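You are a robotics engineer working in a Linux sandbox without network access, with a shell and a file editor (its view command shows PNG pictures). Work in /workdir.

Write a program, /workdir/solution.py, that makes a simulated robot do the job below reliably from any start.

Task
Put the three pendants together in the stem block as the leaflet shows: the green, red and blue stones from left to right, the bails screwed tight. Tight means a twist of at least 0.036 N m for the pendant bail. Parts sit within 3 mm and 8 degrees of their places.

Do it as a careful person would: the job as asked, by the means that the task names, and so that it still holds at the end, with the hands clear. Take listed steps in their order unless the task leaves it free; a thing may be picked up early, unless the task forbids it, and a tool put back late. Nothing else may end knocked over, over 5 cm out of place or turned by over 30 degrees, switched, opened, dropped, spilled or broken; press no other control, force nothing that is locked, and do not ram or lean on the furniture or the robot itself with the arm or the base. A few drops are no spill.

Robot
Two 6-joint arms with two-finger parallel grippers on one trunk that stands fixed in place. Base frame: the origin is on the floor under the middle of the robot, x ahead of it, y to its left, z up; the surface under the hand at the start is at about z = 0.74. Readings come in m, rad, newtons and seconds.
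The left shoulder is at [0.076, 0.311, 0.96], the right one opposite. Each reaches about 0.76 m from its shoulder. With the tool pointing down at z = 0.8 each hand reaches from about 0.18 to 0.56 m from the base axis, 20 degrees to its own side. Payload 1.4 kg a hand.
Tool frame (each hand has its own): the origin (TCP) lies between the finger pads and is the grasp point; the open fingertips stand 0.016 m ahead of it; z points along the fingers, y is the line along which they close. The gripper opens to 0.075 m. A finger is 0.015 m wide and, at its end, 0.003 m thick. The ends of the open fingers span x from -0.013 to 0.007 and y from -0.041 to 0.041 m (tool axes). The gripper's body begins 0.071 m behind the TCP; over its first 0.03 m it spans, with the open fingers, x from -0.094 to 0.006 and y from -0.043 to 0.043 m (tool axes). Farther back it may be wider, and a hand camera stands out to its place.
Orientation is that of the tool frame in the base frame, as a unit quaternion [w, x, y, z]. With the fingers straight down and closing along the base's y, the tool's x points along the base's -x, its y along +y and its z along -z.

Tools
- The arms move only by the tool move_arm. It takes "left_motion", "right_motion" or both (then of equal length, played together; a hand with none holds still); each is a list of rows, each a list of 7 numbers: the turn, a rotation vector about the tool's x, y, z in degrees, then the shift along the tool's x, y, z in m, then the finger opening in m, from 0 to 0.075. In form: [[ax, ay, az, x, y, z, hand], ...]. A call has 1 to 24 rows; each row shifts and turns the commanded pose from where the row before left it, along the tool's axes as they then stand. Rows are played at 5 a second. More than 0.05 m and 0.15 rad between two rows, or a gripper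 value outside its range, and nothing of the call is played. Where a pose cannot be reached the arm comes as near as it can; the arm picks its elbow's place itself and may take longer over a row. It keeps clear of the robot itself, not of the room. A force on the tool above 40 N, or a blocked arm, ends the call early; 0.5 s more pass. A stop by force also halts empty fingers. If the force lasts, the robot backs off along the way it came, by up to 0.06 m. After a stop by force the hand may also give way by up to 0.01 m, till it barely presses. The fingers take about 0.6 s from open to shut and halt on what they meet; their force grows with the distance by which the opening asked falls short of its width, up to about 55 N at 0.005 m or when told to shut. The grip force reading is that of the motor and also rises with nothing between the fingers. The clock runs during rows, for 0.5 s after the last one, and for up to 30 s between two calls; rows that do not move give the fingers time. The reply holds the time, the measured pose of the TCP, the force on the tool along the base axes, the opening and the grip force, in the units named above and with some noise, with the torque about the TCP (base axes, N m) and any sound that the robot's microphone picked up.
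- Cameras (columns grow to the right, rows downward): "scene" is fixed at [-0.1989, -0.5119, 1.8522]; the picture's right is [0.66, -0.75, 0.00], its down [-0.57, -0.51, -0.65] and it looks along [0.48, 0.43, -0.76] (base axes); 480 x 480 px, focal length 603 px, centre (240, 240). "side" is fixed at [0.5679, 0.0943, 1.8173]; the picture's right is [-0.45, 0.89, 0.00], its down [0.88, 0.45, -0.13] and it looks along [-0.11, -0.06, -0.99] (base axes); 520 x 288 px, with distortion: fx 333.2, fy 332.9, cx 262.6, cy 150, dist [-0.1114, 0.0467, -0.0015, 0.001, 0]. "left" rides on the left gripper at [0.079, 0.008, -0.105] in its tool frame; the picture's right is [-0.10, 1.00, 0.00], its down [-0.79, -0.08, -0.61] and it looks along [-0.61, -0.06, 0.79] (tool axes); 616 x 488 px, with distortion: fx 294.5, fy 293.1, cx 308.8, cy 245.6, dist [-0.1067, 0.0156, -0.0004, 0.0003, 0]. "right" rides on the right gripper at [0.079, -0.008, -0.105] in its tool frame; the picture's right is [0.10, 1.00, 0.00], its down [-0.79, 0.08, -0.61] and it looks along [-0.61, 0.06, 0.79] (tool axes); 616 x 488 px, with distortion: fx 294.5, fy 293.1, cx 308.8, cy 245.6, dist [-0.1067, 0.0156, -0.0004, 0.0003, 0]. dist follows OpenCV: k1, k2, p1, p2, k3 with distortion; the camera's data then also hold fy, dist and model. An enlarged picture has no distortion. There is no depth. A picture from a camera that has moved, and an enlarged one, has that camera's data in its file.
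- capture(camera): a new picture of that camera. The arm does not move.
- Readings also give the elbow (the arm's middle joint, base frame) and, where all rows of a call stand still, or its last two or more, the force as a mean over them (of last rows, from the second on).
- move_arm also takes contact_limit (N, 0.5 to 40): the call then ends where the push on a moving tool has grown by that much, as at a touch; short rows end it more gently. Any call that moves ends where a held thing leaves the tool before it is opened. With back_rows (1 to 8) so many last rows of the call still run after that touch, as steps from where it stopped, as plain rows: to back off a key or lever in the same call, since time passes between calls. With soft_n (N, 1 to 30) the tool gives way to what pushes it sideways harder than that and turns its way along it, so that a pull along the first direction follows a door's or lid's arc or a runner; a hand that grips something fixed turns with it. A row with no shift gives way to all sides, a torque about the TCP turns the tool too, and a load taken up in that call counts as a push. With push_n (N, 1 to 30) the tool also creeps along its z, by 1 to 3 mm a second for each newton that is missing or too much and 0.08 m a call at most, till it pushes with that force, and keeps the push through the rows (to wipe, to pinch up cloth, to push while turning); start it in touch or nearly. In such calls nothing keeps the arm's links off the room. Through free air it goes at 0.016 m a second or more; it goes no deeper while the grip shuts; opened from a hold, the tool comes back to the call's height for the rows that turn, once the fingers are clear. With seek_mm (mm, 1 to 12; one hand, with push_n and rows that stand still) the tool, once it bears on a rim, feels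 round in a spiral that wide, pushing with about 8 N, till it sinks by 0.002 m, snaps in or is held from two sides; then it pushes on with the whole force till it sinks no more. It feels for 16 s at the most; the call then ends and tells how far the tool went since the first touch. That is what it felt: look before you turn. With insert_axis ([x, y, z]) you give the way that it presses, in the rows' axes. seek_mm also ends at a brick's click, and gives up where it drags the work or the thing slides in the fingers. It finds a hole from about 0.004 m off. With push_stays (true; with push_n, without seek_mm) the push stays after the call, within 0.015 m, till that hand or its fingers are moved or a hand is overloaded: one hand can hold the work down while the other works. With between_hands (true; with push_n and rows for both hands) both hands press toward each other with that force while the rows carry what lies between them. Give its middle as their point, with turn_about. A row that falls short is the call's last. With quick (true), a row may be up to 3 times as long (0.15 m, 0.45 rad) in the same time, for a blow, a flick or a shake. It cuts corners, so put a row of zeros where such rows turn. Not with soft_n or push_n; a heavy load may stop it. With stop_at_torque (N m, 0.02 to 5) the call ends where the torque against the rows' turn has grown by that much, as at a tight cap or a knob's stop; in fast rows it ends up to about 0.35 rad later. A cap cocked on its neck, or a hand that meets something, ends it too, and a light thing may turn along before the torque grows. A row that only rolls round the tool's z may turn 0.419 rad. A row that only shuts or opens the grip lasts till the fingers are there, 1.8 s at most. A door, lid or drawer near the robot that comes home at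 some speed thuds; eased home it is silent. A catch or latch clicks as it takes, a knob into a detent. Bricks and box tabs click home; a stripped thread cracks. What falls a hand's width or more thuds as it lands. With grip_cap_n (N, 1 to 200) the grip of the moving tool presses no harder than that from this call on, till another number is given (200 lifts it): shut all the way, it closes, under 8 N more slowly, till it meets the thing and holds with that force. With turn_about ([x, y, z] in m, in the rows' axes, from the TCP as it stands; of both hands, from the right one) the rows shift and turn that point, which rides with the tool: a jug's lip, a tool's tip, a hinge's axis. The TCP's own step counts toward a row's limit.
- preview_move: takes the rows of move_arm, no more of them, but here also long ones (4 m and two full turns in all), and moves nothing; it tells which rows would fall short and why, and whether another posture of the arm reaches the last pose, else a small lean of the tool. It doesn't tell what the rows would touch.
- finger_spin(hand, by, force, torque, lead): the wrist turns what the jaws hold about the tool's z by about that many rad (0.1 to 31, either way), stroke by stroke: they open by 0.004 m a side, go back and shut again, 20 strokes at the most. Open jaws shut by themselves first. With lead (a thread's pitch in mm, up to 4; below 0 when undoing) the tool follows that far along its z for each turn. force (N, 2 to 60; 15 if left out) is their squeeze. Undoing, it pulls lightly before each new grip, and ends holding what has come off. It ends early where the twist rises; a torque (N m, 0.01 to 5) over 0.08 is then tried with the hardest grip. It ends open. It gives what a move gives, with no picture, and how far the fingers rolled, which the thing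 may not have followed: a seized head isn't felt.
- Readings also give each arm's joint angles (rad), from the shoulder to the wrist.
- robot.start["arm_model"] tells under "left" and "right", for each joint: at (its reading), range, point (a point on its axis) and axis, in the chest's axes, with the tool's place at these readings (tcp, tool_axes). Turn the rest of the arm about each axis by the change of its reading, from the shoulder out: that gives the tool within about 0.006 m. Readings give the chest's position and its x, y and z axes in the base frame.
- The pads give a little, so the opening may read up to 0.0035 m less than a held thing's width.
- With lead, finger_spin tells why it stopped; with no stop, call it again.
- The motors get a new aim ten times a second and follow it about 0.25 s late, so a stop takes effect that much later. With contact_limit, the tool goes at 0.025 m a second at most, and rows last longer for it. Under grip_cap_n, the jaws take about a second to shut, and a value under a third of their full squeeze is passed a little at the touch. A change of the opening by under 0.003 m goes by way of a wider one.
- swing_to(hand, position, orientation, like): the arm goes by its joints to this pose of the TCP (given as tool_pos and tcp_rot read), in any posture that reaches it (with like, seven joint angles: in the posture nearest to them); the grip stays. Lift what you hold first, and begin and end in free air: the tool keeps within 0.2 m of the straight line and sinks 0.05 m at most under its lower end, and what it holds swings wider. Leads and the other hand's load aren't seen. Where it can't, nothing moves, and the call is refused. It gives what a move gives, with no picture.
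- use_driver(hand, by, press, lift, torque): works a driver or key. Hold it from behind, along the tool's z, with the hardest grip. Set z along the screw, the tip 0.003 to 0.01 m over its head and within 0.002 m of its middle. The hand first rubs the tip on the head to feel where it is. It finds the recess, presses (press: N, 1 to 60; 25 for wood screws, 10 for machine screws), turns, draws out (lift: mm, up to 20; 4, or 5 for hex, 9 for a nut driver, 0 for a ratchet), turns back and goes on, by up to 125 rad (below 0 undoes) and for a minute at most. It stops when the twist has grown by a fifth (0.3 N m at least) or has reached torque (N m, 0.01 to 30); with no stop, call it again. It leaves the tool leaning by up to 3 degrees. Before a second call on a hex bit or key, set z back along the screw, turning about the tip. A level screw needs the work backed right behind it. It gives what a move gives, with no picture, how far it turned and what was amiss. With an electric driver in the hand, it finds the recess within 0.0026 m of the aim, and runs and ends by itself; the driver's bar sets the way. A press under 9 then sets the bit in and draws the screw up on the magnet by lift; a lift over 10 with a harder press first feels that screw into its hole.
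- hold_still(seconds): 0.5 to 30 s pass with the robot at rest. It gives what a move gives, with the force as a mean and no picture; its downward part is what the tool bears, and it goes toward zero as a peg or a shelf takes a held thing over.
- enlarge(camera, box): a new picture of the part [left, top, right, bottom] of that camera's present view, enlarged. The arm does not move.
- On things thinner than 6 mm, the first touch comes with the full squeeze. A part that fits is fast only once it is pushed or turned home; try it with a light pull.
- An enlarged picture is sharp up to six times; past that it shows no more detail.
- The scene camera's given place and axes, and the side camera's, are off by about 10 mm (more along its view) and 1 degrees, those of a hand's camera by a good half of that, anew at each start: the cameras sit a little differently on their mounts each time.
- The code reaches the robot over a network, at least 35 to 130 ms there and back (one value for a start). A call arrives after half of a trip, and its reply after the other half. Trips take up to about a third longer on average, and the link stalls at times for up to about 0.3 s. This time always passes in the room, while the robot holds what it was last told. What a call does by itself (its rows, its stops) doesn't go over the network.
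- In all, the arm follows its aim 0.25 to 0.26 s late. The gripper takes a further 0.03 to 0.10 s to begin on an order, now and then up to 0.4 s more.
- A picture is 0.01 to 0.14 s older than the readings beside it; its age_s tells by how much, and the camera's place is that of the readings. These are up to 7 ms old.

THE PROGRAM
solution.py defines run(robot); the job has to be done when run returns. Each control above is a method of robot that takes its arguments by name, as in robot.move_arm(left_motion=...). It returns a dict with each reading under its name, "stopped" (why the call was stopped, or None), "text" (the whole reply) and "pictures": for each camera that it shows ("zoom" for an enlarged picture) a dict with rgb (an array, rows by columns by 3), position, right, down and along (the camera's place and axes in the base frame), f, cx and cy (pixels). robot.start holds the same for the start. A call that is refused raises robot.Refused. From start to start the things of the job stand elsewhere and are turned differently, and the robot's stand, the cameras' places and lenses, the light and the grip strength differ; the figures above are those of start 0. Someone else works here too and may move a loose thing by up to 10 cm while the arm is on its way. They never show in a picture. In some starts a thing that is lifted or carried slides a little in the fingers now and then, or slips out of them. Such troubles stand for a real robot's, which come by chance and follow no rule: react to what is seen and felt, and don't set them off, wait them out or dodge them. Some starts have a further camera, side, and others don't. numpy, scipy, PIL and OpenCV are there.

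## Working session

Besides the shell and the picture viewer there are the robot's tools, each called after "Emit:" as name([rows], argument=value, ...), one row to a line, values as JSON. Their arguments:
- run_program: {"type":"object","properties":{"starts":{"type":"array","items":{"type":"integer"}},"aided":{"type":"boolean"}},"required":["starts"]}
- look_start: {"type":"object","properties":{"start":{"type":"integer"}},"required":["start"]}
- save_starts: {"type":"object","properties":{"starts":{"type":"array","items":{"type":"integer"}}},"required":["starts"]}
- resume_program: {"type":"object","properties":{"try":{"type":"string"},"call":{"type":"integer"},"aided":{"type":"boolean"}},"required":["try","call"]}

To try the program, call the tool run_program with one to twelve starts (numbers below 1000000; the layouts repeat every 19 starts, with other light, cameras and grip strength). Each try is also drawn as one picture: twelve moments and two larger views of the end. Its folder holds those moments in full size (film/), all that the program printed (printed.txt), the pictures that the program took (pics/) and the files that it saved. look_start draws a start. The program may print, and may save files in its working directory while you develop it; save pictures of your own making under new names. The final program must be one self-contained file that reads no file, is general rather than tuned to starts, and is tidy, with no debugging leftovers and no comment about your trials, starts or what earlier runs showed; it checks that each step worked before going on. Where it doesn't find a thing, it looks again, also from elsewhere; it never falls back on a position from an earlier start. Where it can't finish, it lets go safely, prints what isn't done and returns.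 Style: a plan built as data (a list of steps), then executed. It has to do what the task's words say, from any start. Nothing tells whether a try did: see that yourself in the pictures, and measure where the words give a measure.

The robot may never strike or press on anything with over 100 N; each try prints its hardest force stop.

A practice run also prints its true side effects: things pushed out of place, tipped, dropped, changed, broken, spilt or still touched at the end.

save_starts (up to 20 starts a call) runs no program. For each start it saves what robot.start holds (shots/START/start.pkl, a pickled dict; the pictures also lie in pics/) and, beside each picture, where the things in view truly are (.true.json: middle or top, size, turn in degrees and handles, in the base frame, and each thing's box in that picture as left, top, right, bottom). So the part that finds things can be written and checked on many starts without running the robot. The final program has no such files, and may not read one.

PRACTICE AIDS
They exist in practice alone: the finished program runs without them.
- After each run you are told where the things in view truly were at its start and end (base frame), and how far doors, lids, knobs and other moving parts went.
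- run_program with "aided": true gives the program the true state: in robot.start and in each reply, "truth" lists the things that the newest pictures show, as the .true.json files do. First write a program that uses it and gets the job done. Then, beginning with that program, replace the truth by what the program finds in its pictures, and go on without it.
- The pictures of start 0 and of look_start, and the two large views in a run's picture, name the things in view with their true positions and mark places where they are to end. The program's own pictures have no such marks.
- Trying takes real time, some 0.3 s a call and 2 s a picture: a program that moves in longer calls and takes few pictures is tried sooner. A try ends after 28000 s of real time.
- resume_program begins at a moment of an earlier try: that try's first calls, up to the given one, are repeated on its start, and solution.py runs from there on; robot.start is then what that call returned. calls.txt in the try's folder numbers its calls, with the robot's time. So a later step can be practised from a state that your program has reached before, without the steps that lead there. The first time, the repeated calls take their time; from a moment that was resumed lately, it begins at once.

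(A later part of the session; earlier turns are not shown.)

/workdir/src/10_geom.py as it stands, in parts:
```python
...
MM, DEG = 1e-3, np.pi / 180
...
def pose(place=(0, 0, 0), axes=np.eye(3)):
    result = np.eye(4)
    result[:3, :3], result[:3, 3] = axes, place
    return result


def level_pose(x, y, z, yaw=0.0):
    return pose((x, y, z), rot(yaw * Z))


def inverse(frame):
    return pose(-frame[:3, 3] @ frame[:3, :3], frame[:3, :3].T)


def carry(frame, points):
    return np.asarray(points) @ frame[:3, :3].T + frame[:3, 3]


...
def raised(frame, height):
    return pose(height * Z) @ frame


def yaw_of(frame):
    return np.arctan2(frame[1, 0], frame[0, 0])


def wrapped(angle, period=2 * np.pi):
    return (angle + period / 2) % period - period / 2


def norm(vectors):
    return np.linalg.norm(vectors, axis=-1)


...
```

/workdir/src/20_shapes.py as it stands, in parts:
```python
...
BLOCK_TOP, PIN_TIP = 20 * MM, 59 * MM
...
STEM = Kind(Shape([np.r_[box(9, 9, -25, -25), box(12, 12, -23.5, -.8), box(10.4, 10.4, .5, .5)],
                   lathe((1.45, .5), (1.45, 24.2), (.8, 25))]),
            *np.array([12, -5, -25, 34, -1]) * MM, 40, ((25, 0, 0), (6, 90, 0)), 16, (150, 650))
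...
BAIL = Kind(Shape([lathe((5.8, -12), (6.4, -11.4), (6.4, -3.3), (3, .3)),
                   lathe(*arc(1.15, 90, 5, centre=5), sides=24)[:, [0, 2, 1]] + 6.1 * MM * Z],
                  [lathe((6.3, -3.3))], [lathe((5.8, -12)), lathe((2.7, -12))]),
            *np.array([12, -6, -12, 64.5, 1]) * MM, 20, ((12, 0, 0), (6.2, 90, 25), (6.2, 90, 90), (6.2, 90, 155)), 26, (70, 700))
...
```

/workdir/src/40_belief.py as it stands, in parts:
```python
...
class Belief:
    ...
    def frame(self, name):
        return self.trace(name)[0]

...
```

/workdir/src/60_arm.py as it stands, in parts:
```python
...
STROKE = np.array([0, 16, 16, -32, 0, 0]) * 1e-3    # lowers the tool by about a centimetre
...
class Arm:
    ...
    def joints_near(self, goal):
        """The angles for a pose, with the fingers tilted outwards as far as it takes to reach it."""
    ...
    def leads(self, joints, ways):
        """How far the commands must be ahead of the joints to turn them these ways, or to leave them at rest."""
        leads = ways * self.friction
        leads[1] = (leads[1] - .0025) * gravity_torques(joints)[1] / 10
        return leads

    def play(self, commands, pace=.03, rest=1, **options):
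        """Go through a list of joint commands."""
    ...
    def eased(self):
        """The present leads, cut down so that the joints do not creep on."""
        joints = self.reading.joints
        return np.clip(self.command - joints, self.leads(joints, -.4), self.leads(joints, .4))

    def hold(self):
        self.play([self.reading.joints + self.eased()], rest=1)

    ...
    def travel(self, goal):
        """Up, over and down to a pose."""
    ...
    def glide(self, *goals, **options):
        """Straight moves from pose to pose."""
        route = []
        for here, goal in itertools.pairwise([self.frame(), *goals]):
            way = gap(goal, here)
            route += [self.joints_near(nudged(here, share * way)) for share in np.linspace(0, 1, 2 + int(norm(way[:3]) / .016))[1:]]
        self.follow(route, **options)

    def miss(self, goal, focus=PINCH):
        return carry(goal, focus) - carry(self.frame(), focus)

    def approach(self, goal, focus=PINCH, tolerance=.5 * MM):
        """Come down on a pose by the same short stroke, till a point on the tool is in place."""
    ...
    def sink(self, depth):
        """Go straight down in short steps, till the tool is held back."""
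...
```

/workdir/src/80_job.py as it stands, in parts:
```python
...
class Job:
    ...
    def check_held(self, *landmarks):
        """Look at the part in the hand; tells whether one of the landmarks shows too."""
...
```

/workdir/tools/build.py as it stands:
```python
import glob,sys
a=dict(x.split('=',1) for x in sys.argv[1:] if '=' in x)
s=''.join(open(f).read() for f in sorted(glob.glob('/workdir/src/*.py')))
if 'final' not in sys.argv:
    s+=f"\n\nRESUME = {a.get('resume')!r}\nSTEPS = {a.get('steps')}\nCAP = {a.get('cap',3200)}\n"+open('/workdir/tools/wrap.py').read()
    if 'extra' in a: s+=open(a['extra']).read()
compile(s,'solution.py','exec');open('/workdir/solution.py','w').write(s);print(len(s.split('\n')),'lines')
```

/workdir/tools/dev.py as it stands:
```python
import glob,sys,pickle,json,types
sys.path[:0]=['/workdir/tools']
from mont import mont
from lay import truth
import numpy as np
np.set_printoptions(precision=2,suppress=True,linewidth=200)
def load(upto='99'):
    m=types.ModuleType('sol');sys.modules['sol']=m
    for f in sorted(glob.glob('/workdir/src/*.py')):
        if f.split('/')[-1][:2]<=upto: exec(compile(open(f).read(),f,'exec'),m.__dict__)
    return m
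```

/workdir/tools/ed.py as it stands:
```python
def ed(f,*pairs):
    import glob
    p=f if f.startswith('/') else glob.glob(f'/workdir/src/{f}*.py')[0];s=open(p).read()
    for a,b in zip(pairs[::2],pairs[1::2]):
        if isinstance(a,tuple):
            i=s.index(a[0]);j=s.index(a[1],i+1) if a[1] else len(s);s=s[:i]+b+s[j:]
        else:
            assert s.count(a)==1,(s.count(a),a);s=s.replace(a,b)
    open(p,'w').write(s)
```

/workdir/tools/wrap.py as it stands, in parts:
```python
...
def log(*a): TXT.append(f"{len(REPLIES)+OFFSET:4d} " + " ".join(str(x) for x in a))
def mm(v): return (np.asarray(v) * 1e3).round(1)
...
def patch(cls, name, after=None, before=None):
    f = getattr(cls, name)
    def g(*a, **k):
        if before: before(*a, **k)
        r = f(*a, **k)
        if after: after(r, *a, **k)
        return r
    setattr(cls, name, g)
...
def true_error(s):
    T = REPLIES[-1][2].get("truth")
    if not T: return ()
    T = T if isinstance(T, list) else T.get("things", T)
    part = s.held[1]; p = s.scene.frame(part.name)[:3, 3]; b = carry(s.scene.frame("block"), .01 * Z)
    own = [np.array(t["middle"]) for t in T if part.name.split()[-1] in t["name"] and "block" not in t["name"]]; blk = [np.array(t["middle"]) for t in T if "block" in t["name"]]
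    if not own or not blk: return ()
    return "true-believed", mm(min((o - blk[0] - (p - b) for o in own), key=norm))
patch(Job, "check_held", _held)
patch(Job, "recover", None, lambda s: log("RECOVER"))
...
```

```bash
cd /workdir && cat > tmp/e4.py <<'EOF'
import sys;sys.path.insert(0,'/workdir/tools')
from ed import ed
ed('60','self.eased()], rest=1)','self.eased()], rest=0)')
ed('/workdir/tools/wrap.py',('    own = [np.array(t["middle"])','patch(Job, "check_held"'),'''    own = [t for t in T if part.name.split()[-1] in t["name"] and "block" not in t["name"]]; blk = [np.array(t["centre"]) for t in T if "block" in t["name"]]
    if not own or not blk: return ()
    t = min(own, key=lambda t: norm(t["centre"] - blk[0] - (p - b)))
    return "true-believed", mm(t["centre"] - blk[0] - (p - b)), "tilt", t["tilt"], "stems", [t["tilt"] for t in T if t["name"] == "pendant stem" and norm(t["centre"] - blk[0]) < .09]
''')
EOF
python tmp/e4.py; cat > tmp/xb.py <<'EOF'

_insert = Job.insert
def insert(self, end):
    scene, (arm, part) = self.scene, self.held
    kind, landmark = part.kind, self.landmark(part)
    entry = (BLOCK_TOP if kind is STEM else PIN_TIP) - kind.seat - kind.mouth
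    def goal(height, aside=(0, 0)):
        seat, held = self.seat(part), scene.values[part.name]
        yaw = yaw_of(inverse(seat) @ end @ held)
        yaw -= wrapped(yaw, np.pi / 2) * (kind is STEM)
        tool = seat @ level_pose(0, 0, entry + height, yaw) @ inverse(held)
        return pose(aside[0] * np.cross(tool[:3, 1], Z) + aside[1] * tool[:3, 1]) @ tool, carry(held, kind.mouth * Z)
    def off():
        t = goal(0)[0]; return mm(-arm.miss(*goal(0)) @ np.c_[np.cross(t[:3, 1], Z), t[:3, 1], Z])
    if kind is not BAIL:
        arm.travel(goal(.035)[0]); self.check_held(landmark)
        arm.glide(goal(.012)[0]); self.check_held(landmark)
        for k, aside in enumerate(np.array([(0, 0), (1, 0), (-1, 0), (0, 1), (0, -1), (2, 0), (0, 2), (-2, 0), (0, -2), (0, 3), (3, 0), (0, -3), (-3, 0)]) * MM):
            arm.approach(*goal(.003, aside), tolerance=.8 * MM)
            self.check_held(landmark); o0 = off()
            arm.sink(.006); o1 = off()
            arm.sink(.004); o2 = off(); o3 = o4 = ""
            if o2[2] > -4.5:
                here = raised(arm.frame(), -.002); r = .003 if k % 2 else .005
                ring = [pose(r * np.array([np.cos(a), np.sin(a), 0])) @ here for a in np.arange(0, 17) * np.pi / 4] + [here]
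                if k % 2: arm.glide(*ring, free=False, pace=.02)
                else: arm.play([arm.joints_near(g) + arm.leads(arm.reading.joints, .5 * np.sign(STROKE)) for g in ring])
                o3 = off()
                arm.glide(raised(arm.frame(), -.003), free=False); o4 = off()
            log("TRIAL", part.name, k, o0, o1, o2, *(("wiggle", "AB"[k % 2], o3, o4) if len(o3) else ()))
            arm.glide(raised(arm.frame(), max(.003, arm.miss(*goal(.008))[2])), free=False)
            self.check_held(landmark)
    return _insert(self, end)
Job.insert = insert
EOF
python tools/build.py steps='[0,1,2,3,6,9,12,15]' extra=tmp/xb.py cap=1900
```

```text
1746 lines
```

Emit:
run_program(starts=[101,102,116], aided=true)

```text
start 101: the program ran to its end; ended at 1618 s after 963 calls; force stops 1, the hardest at 40 N; side effects: none; picture: runs/024_start101/film.png
truly, at the start (base frame, m): stem block middle [0.556, -0.009, 0.75], turned 119.0 degrees; pendant stem middle [0.602, 0.335, 0.774], turned -89.0 degrees; pierced dome middle [0.537, 0.334, 0.765], turned -89.0 degrees; green stone bead middle [0.395, 0.341, 0.746], turned 152.0 degrees; pierced dome middle [0.57, -0.18, 0.767], turned -90.0 degrees; pendant stem middle [0.603, 0.265, 0.774], turned -89.0 degrees; pierced dome middle [0.538, 0.264, 0.765], turned -89.0 degrees; red stone bead middle [0.451, 0.009, 0.746], turned 162.0 degrees; pierced dome middle [0.57, -0.25, 0.767], turned -90.0 degrees; pendant stem middle [0.605, 0.195, 0.774], turned -89.0 degrees; pierced dome middle [0.54, 0.194, 0.765], turned -89.0 degrees; blue stone bead middle [0.452, 0.366, 0.755], turned 62.0 degrees; pierced dome middle [0.57, -0.32, 0.767], turned -90.0 degrees; pendant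 bail middle [0.422, -0.175, 0.752], turned 63.0 degrees; pendant bail middle [0.416, -0.278, 0.752], turned -34.0 degrees; pendant bail middle [0.567, -0.385, 0.752], turned 96.0 degrees
truly, at the end (base frame, m): stem block middle [0.326, 0.037, 0.75], turned -91.0 degrees; pendant stem middle [0.328, 0.107, 0.774], turned -91.0 degrees; pierced dome middle [0.329, 0.106, 0.779], turned -45.0 degrees; green stone bead middle [0.266, 0.113, 0.746], turned 57.0 degrees; pierced dome middle [0.57, -0.18, 0.767], turned -90.0 degrees; pendant stem middle [0.603, 0.265, 0.774], turned -89.0 degrees; pierced dome middle [0.538, 0.264, 0.765], turned -89.0 degrees; red stone bead middle [0.451, 0.009, 0.746], turned 162.0 degrees; pierced dome middle [0.57, -0.25, 0.767], turned -90.0 degrees; pendant stem middle [0.605, 0.195, 0.774], turned -89.0 degrees; pierced dome middle [0.54, 0.194, 0.765], turned -89.0 degrees; blue stone bead middle [0.535, 0.315, 0.755], turned 56.0 degrees; pierced dome middle [0.57, -0.32, 0.767], turned -90.0 degrees; pendant bail middle [0.422, -0.175, 0.752], turned 63.0 degrees; pendant bail middle [0.416, -0.278, 0.752], turned -34.0 degrees; pendant bail middle [0.567, -0.385, 0.752], turned 96.0 degrees
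Stopped, since the left arm stopped: stopped in row 2 (left hand): the force on the tool passed its limit at 40 N (the readings are from after the stop); the commanded pose is now the measured one. Not done: fit the green stone; fit the left upper dome; fit the left bail
 692 TROUBLE the green stone is not in its place
 763 TROUBLE the green stone is not where it was
 880 TROUBLE the green stone is not in the fingers
 958 TROUBLE the left arm stopped: stopped in row 2 (left hand): the force on the tool passed its limit at 40

start 102: the program ran to its end; ended at 1323 s after 836 calls; force stops 0; side effects: none; picture: runs/024_start102/film.png
truly, at the start (base frame, m): stem block middle [0.434, 0.024, 0.75], turned 23.0 degrees; pendant stem middle [0.612, 0.356, 0.774], turned -95.0 degrees; pierced dome middle [0.548, 0.361, 0.765], turned -95.0 degrees; green stone bead middle [0.473, -0.056, 0.746], turned 101.0 degrees; pierced dome middle [0.58, -0.179, 0.767], turned -87.0 degrees; pendant stem middle [0.607, 0.286, 0.774], turned -95.0 degrees; pierced dome middle [0.542, 0.292, 0.765], turned -95.0 degrees; red stone bead middle [0.543, -0.032, 0.746], turned 162.0 degrees; pierced dome middle [0.583, -0.249, 0.767], turned -87.0 degrees; pendant stem middle [0.601, 0.217, 0.774], turned -95.0 degrees; pierced dome middle [0.536, 0.222, 0.765], turned -95.0 degrees; blue stone bead middle [0.606, 0.126, 0.746], turned 110.0 degrees; pierced dome middle [0.586, -0.319, 0.767], turned -87.0 degrees; pendant bail middle [0.394, -0.219, 0.752], turned 116.0 degrees; pendant bail middle [0.516, -0.253, 0.761], turned -129.0 degrees; pendant bail middle [0.474, -0.287, 0.761], turned -52.0 degrees
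truly, at the end (base frame, m): stem block middle [0.33, 0.029, 0.75], turned -83.0 degrees; pendant stem middle [0.322, 0.099, 0.774], turned -173.0 degrees; pierced dome middle [0.322, 0.099, 0.779], turned 109.0 degrees; green stone bead middle [0.322, 0.098, 0.783], turned -19.0 degrees; pierced dome middle [0.322, 0.098, 0.788], turned 172.0 degrees; pendant stem middle [0.607, 0.286, 0.774], turned -95.0 degrees; pierced dome middle [0.542, 0.292, 0.765], turned -95.0 degrees; red stone bead middle [0.543, -0.032, 0.746], turned 162.0 degrees; pierced dome middle [0.583, -0.249, 0.767], turned -87.0 degrees; pendant stem middle [0.601, 0.217, 0.774], turned -95.0 degrees; pierced dome middle [0.536, 0.222, 0.765], turned -95.0 degrees; blue stone bead middle [0.606, 0.126, 0.746], turned 110.0 degrees; pierced dome middle [0.586, -0.319, 0.767], turned -87.0 degrees; pendant bail middle [0.394, -0.219, 0.752], turned 116.0 degrees; pendant bail middle [0.322, 0.099, 0.808], turned -84.0 degrees; pendant bail middle [0.474, -0.287, 0.761], turned -52.0 degrees

start 116: the program ran to its end; ended at 1838 s after 1055 calls; force stops 0; side effects: none; picture: runs/024_start116/film.png
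truly, at the start (base frame, m): stem block middle [0.493, 0.011, 0.75], turned -84.0 degrees; pendant stem middle [0.595, 0.34, 0.774], turned -90.0 degrees; pierced dome middle [0.53, 0.34, 0.765], turned -90.0 degrees; green stone bead middle [0.619, 0.135, 0.746], turned 34.0 degrees; pierced dome middle [0.563, -0.178, 0.767], turned -88.0 degrees; pendant stem middle [0.595, 0.27, 0.774], turned -90.0 degrees; pierced dome middle [0.53, 0.27, 0.765], turned -90.0 degrees; red stone bead middle [0.429, 0.094, 0.746], turned 46.0 degrees; pierced dome middle [0.565, -0.248, 0.767], turned -88.0 degrees; pendant stem middle [0.595, 0.2, 0.774], turned -90.0 degrees; pierced dome middle [0.53, 0.2, 0.765], turned -90.0 degrees; blue stone bead middle [0.416, 0.228, 0.746], turned -115.0 degrees; pierced dome middle [0.567, -0.318, 0.767], turned -88.0 degrees; pendant bail middle [0.444, -0.119, 0.746], turned 0.0 degrees; pendant bail middle [0.373, -0.208, 0.752], turned 165.0 degrees; pendant bail middle [0.377, -0.28, 0.752], turned 37.0 degrees
truly, at the end (base frame, m): stem block middle [0.345, -0.032, 0.75], turned -94.0 degrees; pendant stem middle [0.35, 0.038, 0.774], turned -94.0 degrees; pierced dome middle [0.35, 0.037, 0.779], turned -79.0 degrees; green stone bead middle [0.35, 0.038, 0.783], turned -158.0 degrees; pierced dome middle [0.563, -0.178, 0.767], turned -88.0 degrees; pendant stem middle [0.595, 0.27, 0.774], turned -90.0 degrees; pierced dome middle [0.53, 0.27, 0.765], turned -90.0 degrees; red stone bead middle [0.429, 0.094, 0.746], turned 46.0 degrees; pierced dome middle [0.565, -0.248, 0.767], turned -88.0 degrees; pendant stem middle [0.595, 0.2, 0.774], turned -90.0 degrees; pierced dome middle [0.53, 0.2, 0.765], turned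 -90.0 degrees; blue stone bead middle [0.416, 0.228, 0.746], turned -115.0 degrees; pierced dome middle [0.567, -0.318, 0.767], turned -88.0 degrees; pendant bail middle [0.444, -0.119, 0.746], turned 0.0 degrees; pendant bail middle [0.373, -0.208, 0.752], turned 165.0 degrees; pendant bail middle [0.377, -0.28, 0.752], turned 37.0 degrees
Stopped, since not found: left upper dome. Not done: fit the left upper dome; fit the left bail
 730 TROUBLE the left upper dome is not where it was
 838 TROUBLE not found: left upper dome
 945 TROUBLE not found: left upper dome
1052 TROUBLE not found: left upper dome
```

```bash
cd /workdir; for r in 101 102 116; do echo == $r; grep -E "TRIAL|STEP|TROUBLE" runs/024_start$r/log.txt | sed -E 's/ +/ /g; s/\[ /[/g; s/ \]/]/g; s/TRIAL (left|green) //' | cut -c1-130; done
```

```text
== 101
 0 STEP 0 look round t 0
 73 STEP 1 find the parts t 56.7
 108 STEP 2 bring the block near t 145.2
 162 STEP 3 fit the left stem t 227.0
 195 stem 0 [-0.3 -0.3 2.9] [-1.5 -0.2 -0.6] [0.3 -1.2 -2.5] wiggle A [0.5 -0.4 -6.8] [0.2 -0.6 -11.1]
 209 stem 1 [1.8 -1.1 2.7] [1.9 -0.7 -1.6] [2. -0.4 -2.3] wiggle B [1.3 0.2 -4.5] [0.9 0.3 -7.1]
 219 stem 2 [-1.6 -0.3 2.2] [-2. -0.7 -0.9] [-2. -0.9 -1.1] wiggle A [0.4 -0.6 -2.3] [0.6 -0.1 -6.1]
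 228 stem 3 [0.1 1. 4.2] [-0.2 0.1 -1.6] [0.4 -0.1 -6.2]
 237 stem 4 [-0.5 -1.8 3.2] [-1.2 -1.8 -1.] [0. -0.7 -2.6] wiggle A [1.2 0.5 -7.1] [0.9 0.7 -11.5]
 246 stem 5 [2.1 -0.9 3.] [1.3 0.2 -2.5] [0.9 0.3 -7.3]
 259 stem 6 [-1. 2.1 2.7] [-2. 2. -0.7] [-2.1 2. -1.2] wiggle A [1. 0.6 -4.2] [0.8 0.4 -7.9]
 273 stem 7 [-1.7 -1.2 3.] [-2.5 -0.5 -0.9] [-2.5 -0.7 -1.2] wiggle B [0.1 -5. -0.2] [-0.7 -5.9 -0.8]
 286 stem 8 [-0.3 -3.2 2.8] [-0.7 -2.3 -1.1] [-0.6 -2.7 -1.4] wiggle A [2.4 -4.6 -0.7] [2.4 -4.9 -1.]
 300 stem 9 [-1.8 4.7 3.6] [-2. 5.3 -0.7] [-2.2 5. -1.1] wiggle B [0.6 0.9 -1.6] [1.1 -0.1 -5.4]
 313 stem 10 [2.9 -0.6 3.7] [2.6 -0.1 -2.2] [2.2 -0.5 -2.6] wiggle A [2.4 0.7 -6.2] [1.6 0.6 -8.9]
 327 stem 11 [0.9 -3.7 4.2] [-0.8 -2.6 -1.] [-0.7 -3. -1.1] wiggle B [1.9 -6. -0.6] [2.2 -5.5 -1.1]
 338 stem 12 [-3.6 0.1 2.3] [-4.9 0.4 -0.9] [-4.6 0.6 -1.3] wiggle A [-2.4 -2.4 -0.8] [-3. -3.1 -1.]
 358 STEP 6 fit the left lower dome t 534.0
 388 lower dome 0 [1.8 -0.3 2.6] [0.5 -0.4 -3.] [1.3 -0.1 -6.3]
 395 lower dome 1 [2. -0.1 3.6] [0.5 -0.4 -3.7] [1.9 0.2 -6.8]
 402 lower dome 2 [-0.4 -0.3 3.] [-1.2 0.3 -3.6] [-1.6 -0.5 -7.5]
 413 lower dome 3 [0.9 0.5 3.] [1.1 0.7 -3.3] [1.5 0.5 -6.7]
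 420 lower dome 4 [0.5 -0.7 3.3] [0.7 -1. -2.2] [-0.2 -1. -6.6]
 430 lower dome 5 [1.7 0.3 2.5] [0.6 0.4 -3.8] [0.7 0.1 -7.6]
 440 lower dome 6 [0.2 1. 3.3] [-0.3 0.4 -3.8] [0.2 1.2 -6.9]
 450 lower dome 7 [-2.6 0.4 3.4] [-3.7 0.3 -0.3] [-3.7 0.1 -0.6] wiggle B [-2.8 -0.9 -2.7] [-2.8 -1.1 -6.9]
 459 lower dome 8 [0.6 -1.7 2.5] [-0.6 -2.2 -0.7] [-2.9 -3. -0.9] wiggle A [-2.2 -2.2 -4.8] [-1.7 -2.8 -7.1]
 470 lower dome 9 [0.3 1.8 1.3] [-0.2 1. -3.3] [0.6 0.7 -8.4]
 483 lower dome 10 [2.7 -1.7 2.8] [3.3 -1.7 -0.2] [1.5 -2.3 -0.7] wiggle A [-0.5 -2.9 0.1] [-1.9 -4.1 -0.6]
 493 lower dome 11 [-0. -3.3 3.2] [-0.5 -2.6 -0.3] [-0.7 -3.1 -0.6] wiggle B [-1.4 -4.1 0.2] [-2.6 -4. -0.4]
 506 lower dome 12 [-2.2 -1.1 2.] [-3.3 -1.9 -0.7] [-3.4 -1.8 -0.9] wiggle A [-5.2 -2.5 0.2] [-6.8 -3.1 -0.3]
 534 STEP 9 fit the green stone t 788.9
 562 stone 0 [0.1 -0.6 3.] [0.3 -0.2 -4.4] [0.2 0.3 -8.3]
 569 stone 1 [0.5 -0.6 2.8] [-0.3 0. -4.7] [-0.5 0.7 -8.5]
 576 stone 2 [-0.6 -0.4 2.4] [-1.7 0.9 -4.6] [-1.8 0.9 -8.1]
 587 stone 3 [-0.3 0.3 3.5] [-1.3 1.3 -2.6] [-1.1 2. -7.7]
 597 stone 4 [-0.1 -0.4 4.1] [-1.6 1.1 -3.8] [-0.8 1.7 -7.]
 604 stone 5 [2. 0.1 3.2] [0.8 1.4 -4.1] [1.1 2.2 -7.9]
 616 stone 6 [0.5 2.1 3.3] [4.3 1.9 -0.3] [7.4 2.8 -0.7] wiggle A [8.1 3.8 -3.7] [7.8 3.6 -7.]
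 624 stone 7 [-1. -1.4 3.6] [1.7 -0.6 -0.1] [1.6 0.2 -5.6]
 634 stone 8 [0.1 -2.2 3.5] [-0.9 -1.4 -3.3] [-0.1 -0.1 -6.7]
 645 stone 9 [-0.4 2.5 3.6] [2.8 2.9 -0.1] [6.8 2.9 -0.6] wiggle B [5. 3.2 -6.] [2.5 4.1 -11.1]
 653 stone 10 [3.4 -0.8 3.4] [1.7 -0.1 -4.1] [1.7 0.6 -8.8]
 663 stone 11 [-0.7 -2.9 3.1] [3.4 -2.5 -0.] [6.4 -2.6 -0.9] wiggle B [9.7 -4.8 -0.4] [10.5 -4.2 -1.1]
 674 stone 12 [-3.4 0.2 3.8] [-4.7 0.7 -4.] [-4.1 1.6 -6.5]
 692 TROUBLE the green stone is not in its place
 739 STEP 9 fit the green stone t 1090.8
 763 TROUBLE the green stone is not where it was
 819 STEP 9 fit the green stone t 1246.3
 880 TROUBLE the green stone is not in the fingers
 940 STEP 9 fit the green stone t 1579.0
 958 TROUBLE the left arm stopped: stopped in row 2 (left hand): the force on the tool passed its limit at 40 N (the readings are 
== 102
 0 STEP 0 look round t 0
 73 STEP 1 find the parts t 65.7
 107 STEP 2 bring the block near t 163.3
 137 STEP 3 fit the left stem t 209.1
 169 stem 0 [0.8 -1.1 3.1] [1.3 -0.6 -1.3] [1.2 -0.5 -1.8] wiggle A [0.5 0.6 -6.1] [0.3 0. -10.2]
 176 stem 1 [1. 0.1 2.1] [0.3 -0.5 -4.1] [0.3 -0.5 -7.8]
 187 stem 2 [-0.7 -0.3 2.7] [-0.4 0.2 -2.5] [-0.4 0.1 -7.7]
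 195 stem 3 [0.4 0.7 3.6] [0.4 0.2 -2.6] [0.8 0.5 -6.1]
 202 stem 4 [0.3 -0.7 3.7] [0.1 -0.4 -2.4] [0.2 -0.4 -6.6]
 211 stem 5 [2.5 0.5 3.7] [1.3 -0.1 -2.] [1.2 0.1 -7.]
 222 stem 6 [0.2 1. 2.4] [0.5 0.5 -3.5] [0.2 0.4 -7.4]
 233 stem 7 [-1.7 0.1 2.6] [-2. -1.1 -0.4] [-2.3 -0.8 -0.8] wiggle B [0.8 0. -2.] [0.8 -0.6 -4.3]
 242 stem 8 [0.1 -2.5 3.2] [-0.2 -3.7 -0.3] [-0.1 -3.3 -0.8] wiggle A [0.9 -0.2 -3.4] [1. -0.5 -6.]
 253 stem 9 [0.4 1.9 3.7] [-0.2 1.4 -1.7] [-0.3 1.1 -7.]
 262 stem 10 [3.3 -0.4 2.7] [2.7 -1.3 -1.3] [1.9 -1.1 -2.3] wiggle A [0.5 0.1 -5.9] [0.3 -0.1 -9.5]
 274 stem 11 [0.4 -2.9 3.7] [-0.8 -4.7 -0.4] [-0.8 -4.5 -0.8] wiggle B [1.7 -3.4 0.4] [1.4 -3.2 -0.4]
 287 stem 12 [-1.7 0.5 4.4] [-2.1 -0.9 -0.4] [-2. -1. -0.8] wiggle A [-0.1 0.3 -3.9] [-0.3 0.6 -7.]
 305 STEP 6 fit the left lower dome t 458.2
 334 lower dome 0 [0.1 -0.4 3.1] [-0.3 -0.1 -3.2] [-0.2 -0.2 -7.1]
 341 lower dome 1 [1.5 0.2 3.1] [1.5 0.3 -2.7] [1. 0.5 -7.]
 350 lower dome 2 [-0.9 0.9 2.6] [-0.8 0.9 -3.] [-0.7 0.8 -7.1]
 358 lower dome 3 [-0.2 0.9 2.9] [-0.7 1.1 -3.5] [-0.7 1. -7.3]
 366 lower dome 4 [-0.3 -0.4 2.5] [-0.5 -0.4 -3.7] [0. -0.6 -6.8]
 377 lower dome 5 [2.2 -0.4 3.3] [1.7 -0.4 -0.4] [1.3 -0.7 -0.8] wiggle B [1.7 -2.1 -1.9] [-0.9 -2. -5.9]
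 388 lower dome 6 [0.1 1.1 2.9] [0.3 1.3 -3.4] [-0.4 1.5 -7.7]
 398 lower dome 7 [-1.7 1.1 2.2] [-2.8 1.1 -0.8] [-2.8 1.2 -1.1] wiggle B [-3.9 0.6 0.3] [-5.1 0.2 -0.4]
 406 lower dome 8 [0.5 -2.2 4.1] [-0.6 -1.9 -3.9] [0.4 -1.9 -6.1]
 415 lower dome 9 [0.2 2.8 3.8] [0.3 2.8 -2.9] [-0.1 2.5 -6.6]
 424 lower dome 10 [3.2 0.8 3.6] [2.4 0.8 -0.4] [1.9 0.5 -0.9] wiggle A [0.9 0.5 -0.3] [-0.9 0.2 -0.5]
 433 lower dome 11 [1. -2.7 3.] [0. -2.3 -2.7] [-0.1 -2.4 -7.1]
 444 lower dome 12 [-3.3 -0.1 3.2] [-3.6 -0.1 -0.6] [-3.6 -0.1 -0.9] wiggle A [-4.6 -0.4 -0.2] [-5.7 -0.2 -0.5]
 464 STEP 9 fit the green stone t 700.5
 489 stone 0 [0.7 0.3 3.1] [0.2 0. -3.6] [-0.1 0.6 -7.4]
 496 stone 1 [1.6 0.4 3.1] [0.2 0.3 -4.5] [0.4 0.4 -7.7]
 503 stone 2 [-0.7 0.5 2.7] [-1.2 0.5 -3.5] [-0.7 0.5 -7.]
 510 stone 3 [-0.7 1.2 3.5] [-0.4 1.1 -2.9] [-0.5 1.2 -7.3]
 521 stone 4 [-0.5 0.1 3.2] [-0.7 0. -3.3] [0.3 0.1 -6.8]
 535 stone 5 [2. 0.3 3.4] [1.9 0.5 -0.7] [1.5 0.6 -1.] wiggle B [1. 1.1 0.2] [0.1 2. -0.8]
 548 stone 6 [0.3 3.3 3.3] [-0.2 4. -2.5] [-0.4 3.9 -2.7] wiggle A [-1. 5.1 -2.7] [-2.7 5.5 -2.9]
 562 stone 7 [-1.4 2.1 2.9] [-2. 2.9 -0.4] [-2.8 3.3 -0.7] wiggle B [-2.3 4.2 -1.1] [-3.1 5.1 -2.1]
 573 stone 8 [-0.1 0.2 2.6] [0.5 1. -3.1] [-1.1 1.7 -7.8]
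 587 stone 9 [0. 4.5 2.5] [0.5 5. -2.3] [-0.1 5.2 -2.6] wiggle B [-0.5 5.5 -1.6] [-1.9 6.5 -2.6]
 598 stone 10 [2.6 1.7 3.] [1.6 2.3 -2.8] [2.4 2.7 -6.4]
 609 stone 11 [-0.1 -0.7 3.6] [-0.3 0.1 -2.5] [0. 0.5 -7.5]
 618 stone 12 [-2.6 0.1 2.9] [-3.7 0.1 -0.4] [-4.4 0.3 -0.8] wiggle A [-6.5 1.2 0.1] [-8.2 1.6 -0.1]
 645 STEP 12 fit the left upper dome t 1000.5
 671 upper dome 0 [0.5 -0.2 3.3] [0.4 0.7 -3.4] [-0. -0.3 -6.]
 682 upper dome 1 [0.7 -0.2 2.] [0.1 0.6 -4.8] [-0.7 -0.2 -5.6]
 689 upper dome 2 [-1.1 0.5 2.1] [-1.4 1.2 -3.] [-1.3 0.4 -5.4]
 698 upper dome 3 [-1. 1.3 3.8] [-1.3 0.6 0.2] [-1.7 1.1 -5.3]
 707 upper dome 4 [-0.8 -0.3 1.7] [-1.3 -0.1 -3.6] [-1.4 -0.2 -6.2]
 715 upper dome 5 [2.3 -0.7 3.7] [2.1 0.6 -3.4] [2.4 -0.1 -6.]
 725 upper dome 6 [-0.5 2.4 3.3] [-0.8 2. 0.] [-1.9 0.9 -0.2] wiggle A [-3.5 2.4 -3.7] [-3.8 1.7 -5.1]
 735 upper dome 7 [-2.8 -0.5 3.2] [-3.3 -1.1 0.2] [-5.1 -1. -0.1] wiggle B [-6.4 -1.8 2.] [-7.2 -2.7 0.7]
 744 upper dome 8 [-0.5 -1.8 2.4] [-0.9 -3. -0.] [-2.5 -3.7 -0.1] wiggle A [-4.3 -3.4 0.2] [-4.7 -4.4 -0.]
 757 upper dome 9 [-0.2 2.5 3.9] [-0.3 2.7 -0.4] [-1.7 1.2 -0.5] wiggle B [-2. 0.2 0.3] [-2.6 -1.2 -0.4]
 765 upper dome 10 [2.8 -0.7 2.9] [3.1 -0.2 -2.1] [2.8 0.4 -5.9]
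 776 upper dome 11 [0.5 -3. 3.4] [0.6 -3.5 -0.3] [-0.8 -4.3 -0.5] wiggle B [-1.4 -5.8 0.4] [-2.8 -6.6 -0.3]
 784 upper dome 12 [-2.3 0.2 3.5] [-1.9 0.2 -3.7] [-2.1 0.5 -5.3]
 801 STEP 15 fit the left bail t 1256.2
== 116
 0 STEP 0 look round t 0
 73 STEP 1 find the parts t 59.0
 110 STEP 2 bring the block near t 160.4
 159 STEP 3 fit the left stem t 223.3
 187 stem 0 [-0.8 -0.4 3.1] [-0.3 -1. -1.2] [0.4 -0.9 -2.3] wiggle A [1.1 -1.1 -5.4] [0.7 -1.1 -7.5]
 194 stem 1 [0.6 0.5 2.8] [0.9 0.8 -3.9] [0.8 0.7 -7.]
 201 stem 2 [-0. 0.7 3.5] [0.2 0.2 -2.4] [0.8 0.3 -6.3]
 208 stem 3 [-0.2 1.3 3.6] [1.2 0.6 -2.9] [1.1 0.4 -7.3]
 218 stem 4 [0.5 -0.8 3.] [0.6 -1. -2.8] [0.5 -0.9 -7.3]
 226 stem 5 [2.1 -0.6 3.4] [1.4 -0.1 -3.4] [1.3 0. -6.8]
 233 stem 6 [-0.5 1.8 2.7] [0.7 1.4 -2.3] [0.9 0.6 -6.2]
 244 stem 7 [-1.7 0.6 3.2] [-2.6 1. -1.1] [-2.5 0.8 -1.4] wiggle B [0.9 -1.1 -2.2] [0.7 -0.5 -5.3]
 257 stem 8 [0.8 -2.4 3.3] [-0.6 -1.9 -1.6] [-0.3 -1.6 -2.1] wiggle A [1.3 -0.9 -5.5] [0.9 -0.7 -8.5]
 268 stem 9 [-0.8 2.6 3.] [-0.9 2.5 -1.2] [1.5 0.8 -3.9] wiggle B [1.1 -0.1 -6.2] [1. 0.5 -10.4]
 277 stem 10 [2.9 -0.7 3.3] [3. -0.9 -1.8] [3. -0.8 -2.2] wiggle A [2.1 0.5 -6.8] [1.3 0.5 -10.1]
 291 stem 11 [0.2 -3.4 2.3] [-0.7 -3.6 -1.3] [-0.5 -3.8 -1.3] wiggle B [1.6 -8.9 -0.4] [1.3 -8.9 -1.1]
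 304 stem 12 [-4.1 -1.8 3.4] [-5.5 -1.7 -0.8] [-5.9 -2.3 -1.1] wiggle A [-3.9 -5.4 -0.9] [-4.3 -5.8 -1.3]
 389 STEP 6 fit the left lower dome t 586.1
 413 lower dome 0 [0.5 0.4 2.9] [-1.1 -0.7 -5.] [0.1 0.2 -7.6]
 420 lower dome 1 [0.5 0.5 2.6] [0.9 0.2 -3.8] [-0.6 -0. -8.2]
 427 lower dome 2 [-1.2 -0.3 2.6] [-1.1 0.4 -3.6] [-1.7 -0.2 -8.]
 434 lower dome 3 [0.6 1.1 2.7] [-0.2 0.7 -3.3] [0.3 1.3 -7.5]
 445 lower dome 4 [-0.4 -0.7 4.] [-0.9 -0.8 -2.3] [-0.4 -0.6 -6.9]
 459 lower dome 5 [2.2 0.9 3.3] [2.2 1.5 -0.2] [1.3 1.9 -0.8] wiggle B [2.2 3.2 0.7] [0.7 3.1 -1.]
 469 lower dome 6 [-0.5 2.6 3.3] [-0.6 3.1 -0.4] [-0.4 3.5 -0.6] wiggle A [-0.1 5.7 -0.9] [-1.6 5.8 -1.4]
 479 lower dome 7 [-2.6 1.1 3.8] [-2.2 1.7 -0.3] [-2.3 2.1 -0.6] wiggle B [-1.8 2.8 0.3] [-3.5 3.6 -1.]
 490 lower dome 8 [0.2 -0.6 3.] [-0.4 -1.3 -3.2] [-0.3 -0.7 -7.3]
 502 lower dome 9 [-0.2 4. 2.1] [-1.6 3.8 -0.9] [-2.4 4.4 -1.2] wiggle B [-1.1 6. -1.] [-2.6 6.7 -1.8]
 513 lower dome 10 [1.9 -0.6 3.4] [2.4 -0.5 -2.5] [2.8 -0.2 -6.6]
 523 lower dome 11 [-0.5 -2.4 2.8] [-0.3 -2.6 -1.] [-1. -1.7 -1.4] wiggle B [0.8 -1.3 -2.] [-1. -2.2 -7.6]
 533 lower dome 12 [-2.9 -0.3 2.8] [-2.6 -0.4 -0.6] [-3.5 0.4 -1.1] wiggle A [-4.7 1.1 -0.5] [-6. 1. -0.5]
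 553 STEP 9 fit the green stone t 832.8
 580 stone 0 [0.4 -0.3 3.] [0.5 -0. -2.5] [0.6 0. -6.9]
 590 stone 1 [0.3 -0.3 2.3] [-0. -0.1 -3.3] [-0.1 0.3 -7.9]
 601 stone 2 [-1. -0.8 2.9] [-0.7 -0.5 -2.8] [-1.1 -0.2 -6.9]
 612 stone 3 [-0.8 0.4 3.5] [-1. 0.4 -2.3] [-1.3 0.4 -6.6]
 621 stone 4 [-0.2 -2. 1.9] [-0.8 -0.8 -5.1] [-1.2 -1.2 -9.5]
 632 stone 5 [0.3 0.7 1.8] [0.9 -0.5 -3.5] [0.7 -0.4 -8.]
 643 stone 6 [-0.6 1.4 3.1] [-0.6 1.5 -3.2] [-1.1 1.2 -7.4]
 652 stone 7 [-2.2 -0.2 3.2] [-2.2 -0.1 -2.4] [-2.1 -0. -7.4]
 661 stone 8 [-0.4 -2.6 2.] [-1.5 -2.6 -0.9] [-2.8 -3.1 -1.] wiggle A [-6.5 -6.4 -2.3] [-8.6 -6.4 -2.7]
 675 stone 9 [-0.8 3.5 1.9] [-1.7 3. 0.] [-2.8 2.7 -0.2] wiggle B [-4.5 0.7 -1.3] [-4.1 0.5 -3.4]
 684 stone 10 [2.4 -0.8 2.7] [2. 0.2 -3.1] [2.1 0. -6.9]
 695 stone 11 [0.4 -2.9 4.5] [-0.2 -2. 0.1] [-0.9 -2.1 -0.5] wiggle B [-2.4 -2.2 -0.1] [-4.4 -1.6 -1.3]
 707 stone 12 [-2.9 -0.3 4.] [-4.5 -0.1 -0.1] [-5.1 -0.3 -0.3] wiggle A [-5.5 -1.4 -4.5] [-7.3 0.4 -9.2]
 726 STEP 12 fit the left upper dome t 1095.6
 730 TROUBLE the left upper dome is not where it was
 777 STEP 12 fit the left upper dome t 1207.4
 838 TROUBLE not found: left upper dome
 884 STEP 12 fit the left upper dome t 1447.5
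 945 TROUBLE not found: left upper dome
 991 STEP 12 fit the left upper dome t 1687.0
1052 TROUBLE not found: left upper dome
```

```bash
cd /workdir && tools/lg 024_start116 718 732 "glide|sink"; tools/lg 024_start101 676 693 "board:|glide|stroke"; tools/lg 024_start101 739 764 "board:|block"; python tools/replay.py 024_start116 729 730 w=900 cols=2
```

```text
 722 fit green stone: sup 0.94 sur 1.1 d [-0.3 -0.4 0.1] [-0.7 -1.1 0.4] 
 722 fit block: sup 0.94 sur 1.9 d [0.4 0.5 0.] [0. -0. 0.] 
 722 = green stone in ('left', 'tool') [-0.8 -0.1 12.7] axis [30.5 -0.1] yaw 49.2
 722 mouth off [0.2 -1.2 -17.2] [0.5 0.7 0.1] true-believed [1.1 0.1 0.9] tilt 0 stems [0]
 724 grip l (np.float64(0.025),) -> 24.8 0.0
 726 fit green stone: sup 0.96 sur 0.6 d [0.2 -0.2 0.] [-0. -0.1 0.2] 
 726 fit left lower dome: sup 0.84 sur 2.9 d [-0.7 -0.3 -0.1] [0. 0. -0.1] 
 726 fit block: sup 0.96 sur 4.5 d [0.5 0.2 0.] [0. -0.1 0.] 
 726 = green stone in left stem [0.1 0.1 9.] axis [0. -0.] yaw -104.5
 726 STEP 12 fit the left upper dome t 1095.6
 728 travel l [250. 420. 950.] tilt 0 miss [-0.8 0.7 1.1] w 24.8
 729 travel r [551.3 -178.5 816.8] tilt 15 miss [-0.1 3.3 3.1] w 54.2
 730 fit left upper dome: sup 0.49 sur 4.4 d [4.5 0.3 0.9] [0.6 -0.2 -0.2] REJ
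 730 fit left upper dome: sup 0.71 sur 2.1 d [4.6 -0. 0.] [0.9 0. -0.2] 
 730 fit right board: sup 0.61 sur 0.4 d [-0. -0.1 0.] [-0. 0. -0.1] 
 730 = left upper dome in right board [-70. 40.5 27.] axis [0. 0.] yaw 0.0
 730 TROUBLE the left upper dome is not where it was
 730 RECOVER
 732 grip r (0.0662,) -> 66.0 0.1
 676 fit green stone: sup 0.89 sur 0.1 d [0. -0. 0.] [-0.2 -0.3 0.] 
 676 fit left lower dome: sup 0.22 sur 0.3 d [-0. 0.1 -0.1] [0. 0. 0.] REJ
 676 fit block: sup 0.89 sur 0.9 d [0.1 0.1 -0.] [0. -0. -0.] 
 676 = green stone in ('left', 'tool') [-2.2 -0. 11.6] axis [-43.2 -6.3] yaw -111.9
 676 mouth off [-2.6 3.1 7.1] [-0.4 0.6 0.2] true-believed [0.2 0.3 -0.6] tilt 168 stems [9]
 678 travel l [319.2 111.9 847.3] tilt 44 miss [0.5 -0.6 -0.] w 11.9
 679 fit green stone: sup 0.80 sur 0.5 d [0.1 0. 0.2] [-0.6 0. -0.3] 
 679 fit green stone: sup 0.79 sur 0.7 d [0.2 -0. 0.2] [-0.6 1.5 -0.4] 
 679 fit left lower dome: sup 0.28 sur 1.3 d [0.1 -0.6 0.4] [-0.1 -0. -0.1] REJ
 679 fit block: sup 0.85 sur 1.2 d [-0.4 0.1 -0.2] [-0. 0.1 0.] 
 679 = green stone in ('left', 'tool') [-2.4 0.1 11.5] axis [-43.2 -6.3] yaw -112.0
 679 mouth off [-0.1 0.5 35.4] [-0.3 -0.1 0.2] true-believed [0.6 -0.2 0.1] tilt 168 stems [9]
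 681 fit green stone: sup 0.97 sur 0.3 d [0. -0. 0.] [0.5 0.5 0.] 
 681 fit left lower dome: sup 0.20 sur 1.3 d [0.6 -0.4 0.6] [-0.1 -0.1 -0.] REJ
 681 fit block: sup 0.87 sur 0.6 d [-0.1 0. -0.] [-0. 0. 0.] 
 681 = green stone in ('left', 'tool') [-2.2 -0. 11.6] axis [-43.4 -6.4] yaw -111.8
 681 mouth off [0.3 -0.1 11.9] [-0.2 -0.1 0.1] true-believed [0.2 0.5 -0.4] tilt 168 stems [9]
 683 fit green stone: sup 1.00 sur 0.8 d [0. -0. 0.1] [1.6 1.9 -0.2] 
 683 fit left lower dome: sup 0.26 sur 2.2 d [1. -0.4 0.8] [-0.1 -0.2 -0.] REJ
 683 fit block: sup 0.87 sur 2.3 d [0.5 0.2 0.1] [0. -0. 0.1] 
 683 = green stone in ('left', 'tool') [-2.3 -0. 11.5] axis [-44.1 -6.4] yaw -111.5
 683 mouth off [-0.1 0.3 2.9] [-0.5 -0.5 0.1] true-believed [0.6 0.1 -0.4] tilt 168 stems [9]
 684 sink 5.0 went [-0.3 -0.3 -4.9] F [0.5, 0.5, 0.8]
 685 sink 10.1 went [-1.1 0.3 -11.2] F [-0.5, 1.4, 1.2]
 686 sink 15.1 went [-1.9 1.3 -17.2] F [-0.6, 0.7, 2.5]
 687 sink 20.1 went [-2.3 1.3 -20.6] F [-3.5, 2.0, 5.9]
 688 fit green stone: sup 0.96 sur 0.8 d [0. -0. 0.] [1.1 2.1 -0.3] 
 688 fit block: sup 0.78 sur 0.5 d [0.1 0.1 0.] [0. -0. 0.] 
 688 = green stone in ('left', 'tool') [-2.3 -0. 11.6] axis [-44.1 -6.3] yaw -111.5
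 688 mouth off [-2.4 1.5 -17.6] [-0.8 -1.2 0.1] true-believed [0.8 -0.1 0.1] tilt 167 stems [9]
 690 grip l (np.float64(0.025),) -> 24.9 0.1
 692 fit green stone: sup 0.51 sur 1.7 d [-0.3 -0.7 0.2] [-0.1 -0.1 -0.2] REJ
 692 fit green stone: sup 0.57 sur 3.9 d [5.1 4.4 0.1] [-5.9 -2.8 0.2] REJ
 692 fit left lower dome: sup 0.78 sur 2.4 d [-0.4 -0.6 0.] [-0. 0.1 -0.1] 
 692 fit block: sup 0.80 sur 3.5 d [-0.2 0.5 -0.3] [0.1 0. -0.] 
 692 = green stone in left stem [0. -0. 9.] axis [-0. -0.] yaw -0.5
 692 TROUBLE the green stone is not in its place
 692 RECOVER
 739 STEP 9 fit the green stone t 1090.8
 741 travel r [250. -420. 950.] tilt 0 miss [1.2 2. 0.1] w 70.2
 743 travel l [259.7 148.1 845.] tilt 18 miss [-1.5 -0.6 -2.2] w 36.7
 746 travel l [236.9 122. 845.] tilt 18 miss [2. -0.5 0.2] w 36.7
 747 fit green stone: sup 0.75 sur 0.6 d [0.2 0.3 -0.] [-0. -0. 7.1] 
 747 fit green stone: sup 0.81 sur 0.5 d [-0.1 0.3 -0.] [0.1 0. 0.6] 
 747 fit green stone: sup 0.97 sur 1.7 d [0.1 -0.1 0.2] [-3.1 -4.1 6.9] 
 747 fit green stone: sup 0.96 sur 0.8 d [-0.1 0.2 0.] [-0.5 2. -2.] 
 747 = discover green stone True [265.3 112.5 746.4] tilt 84.1 yaw 49
 747 identify green stone [267.4 118.3 750.] True [265.3 112.5 746.4] 84.1
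 748 travel l [259.7 115.3 797.2] tilt 45 miss [0.2 -0.1 -49.9] w 26.8
 749 fit green stone: sup 0.94 sur 0.6 d [-0. 0.3 -0.1] [0.2 1.4 -0.1] 
 749 = green stone in None [265.3 112.7 746.4] axis [-56.4 32.7] yaw 47.6
 750 glide l miss [1.4 0.5 -77.5] [0.1 -0.2 0.1] z 99.9 F [0.2, -0.7, 1.7] Tz 0.02 w 26.8
 751 fit green stone: sup 0.93 sur 1.4 d [0.2 0.4 0.] [0.3 0.3 0.2] 
 751 = green stone in None [265.3 112.7 746.4] axis [-56.4 32.7] yaw 47.4
 753 stroke l miss [-6.2 4.6 -90.5] [-0. 0.1 -0.6] q3 1.19
 755 stroke l miss [-6.2 5.5 -89.9] [-0.2 0.2 -0.7] q3 1.19
 757 stroke l miss [-7.6 8.2 -89.9] [-0.1 0.2 -0.6] q3 1.18
 759 stroke l miss [-9.1 10.8 -89.7] [-0.1 0.2 -0.5] q3 1.17
 761 stroke l miss [-10.6 13.2 -91.] [-0.1 0.3 -0.3] q3 1.15
 763 fit green stone: none
 763 = green stone in None [265.3 112.7 746.4] axis [-56.4 32.7] yaw 47.4
 763 TROUBLE the green stone is not where it was
 763 RECOVERTraceback (most recent call last):
  File "/workdir/tools/replay.py", line 70, in <module>
    else: im=np.array(Image.open(m.FILES[n-m.OFFSET]).convert('RGB').resize((1232,976)))
                                 ~~~~~~~^^^^^^^^^^^^
KeyError: 729
```

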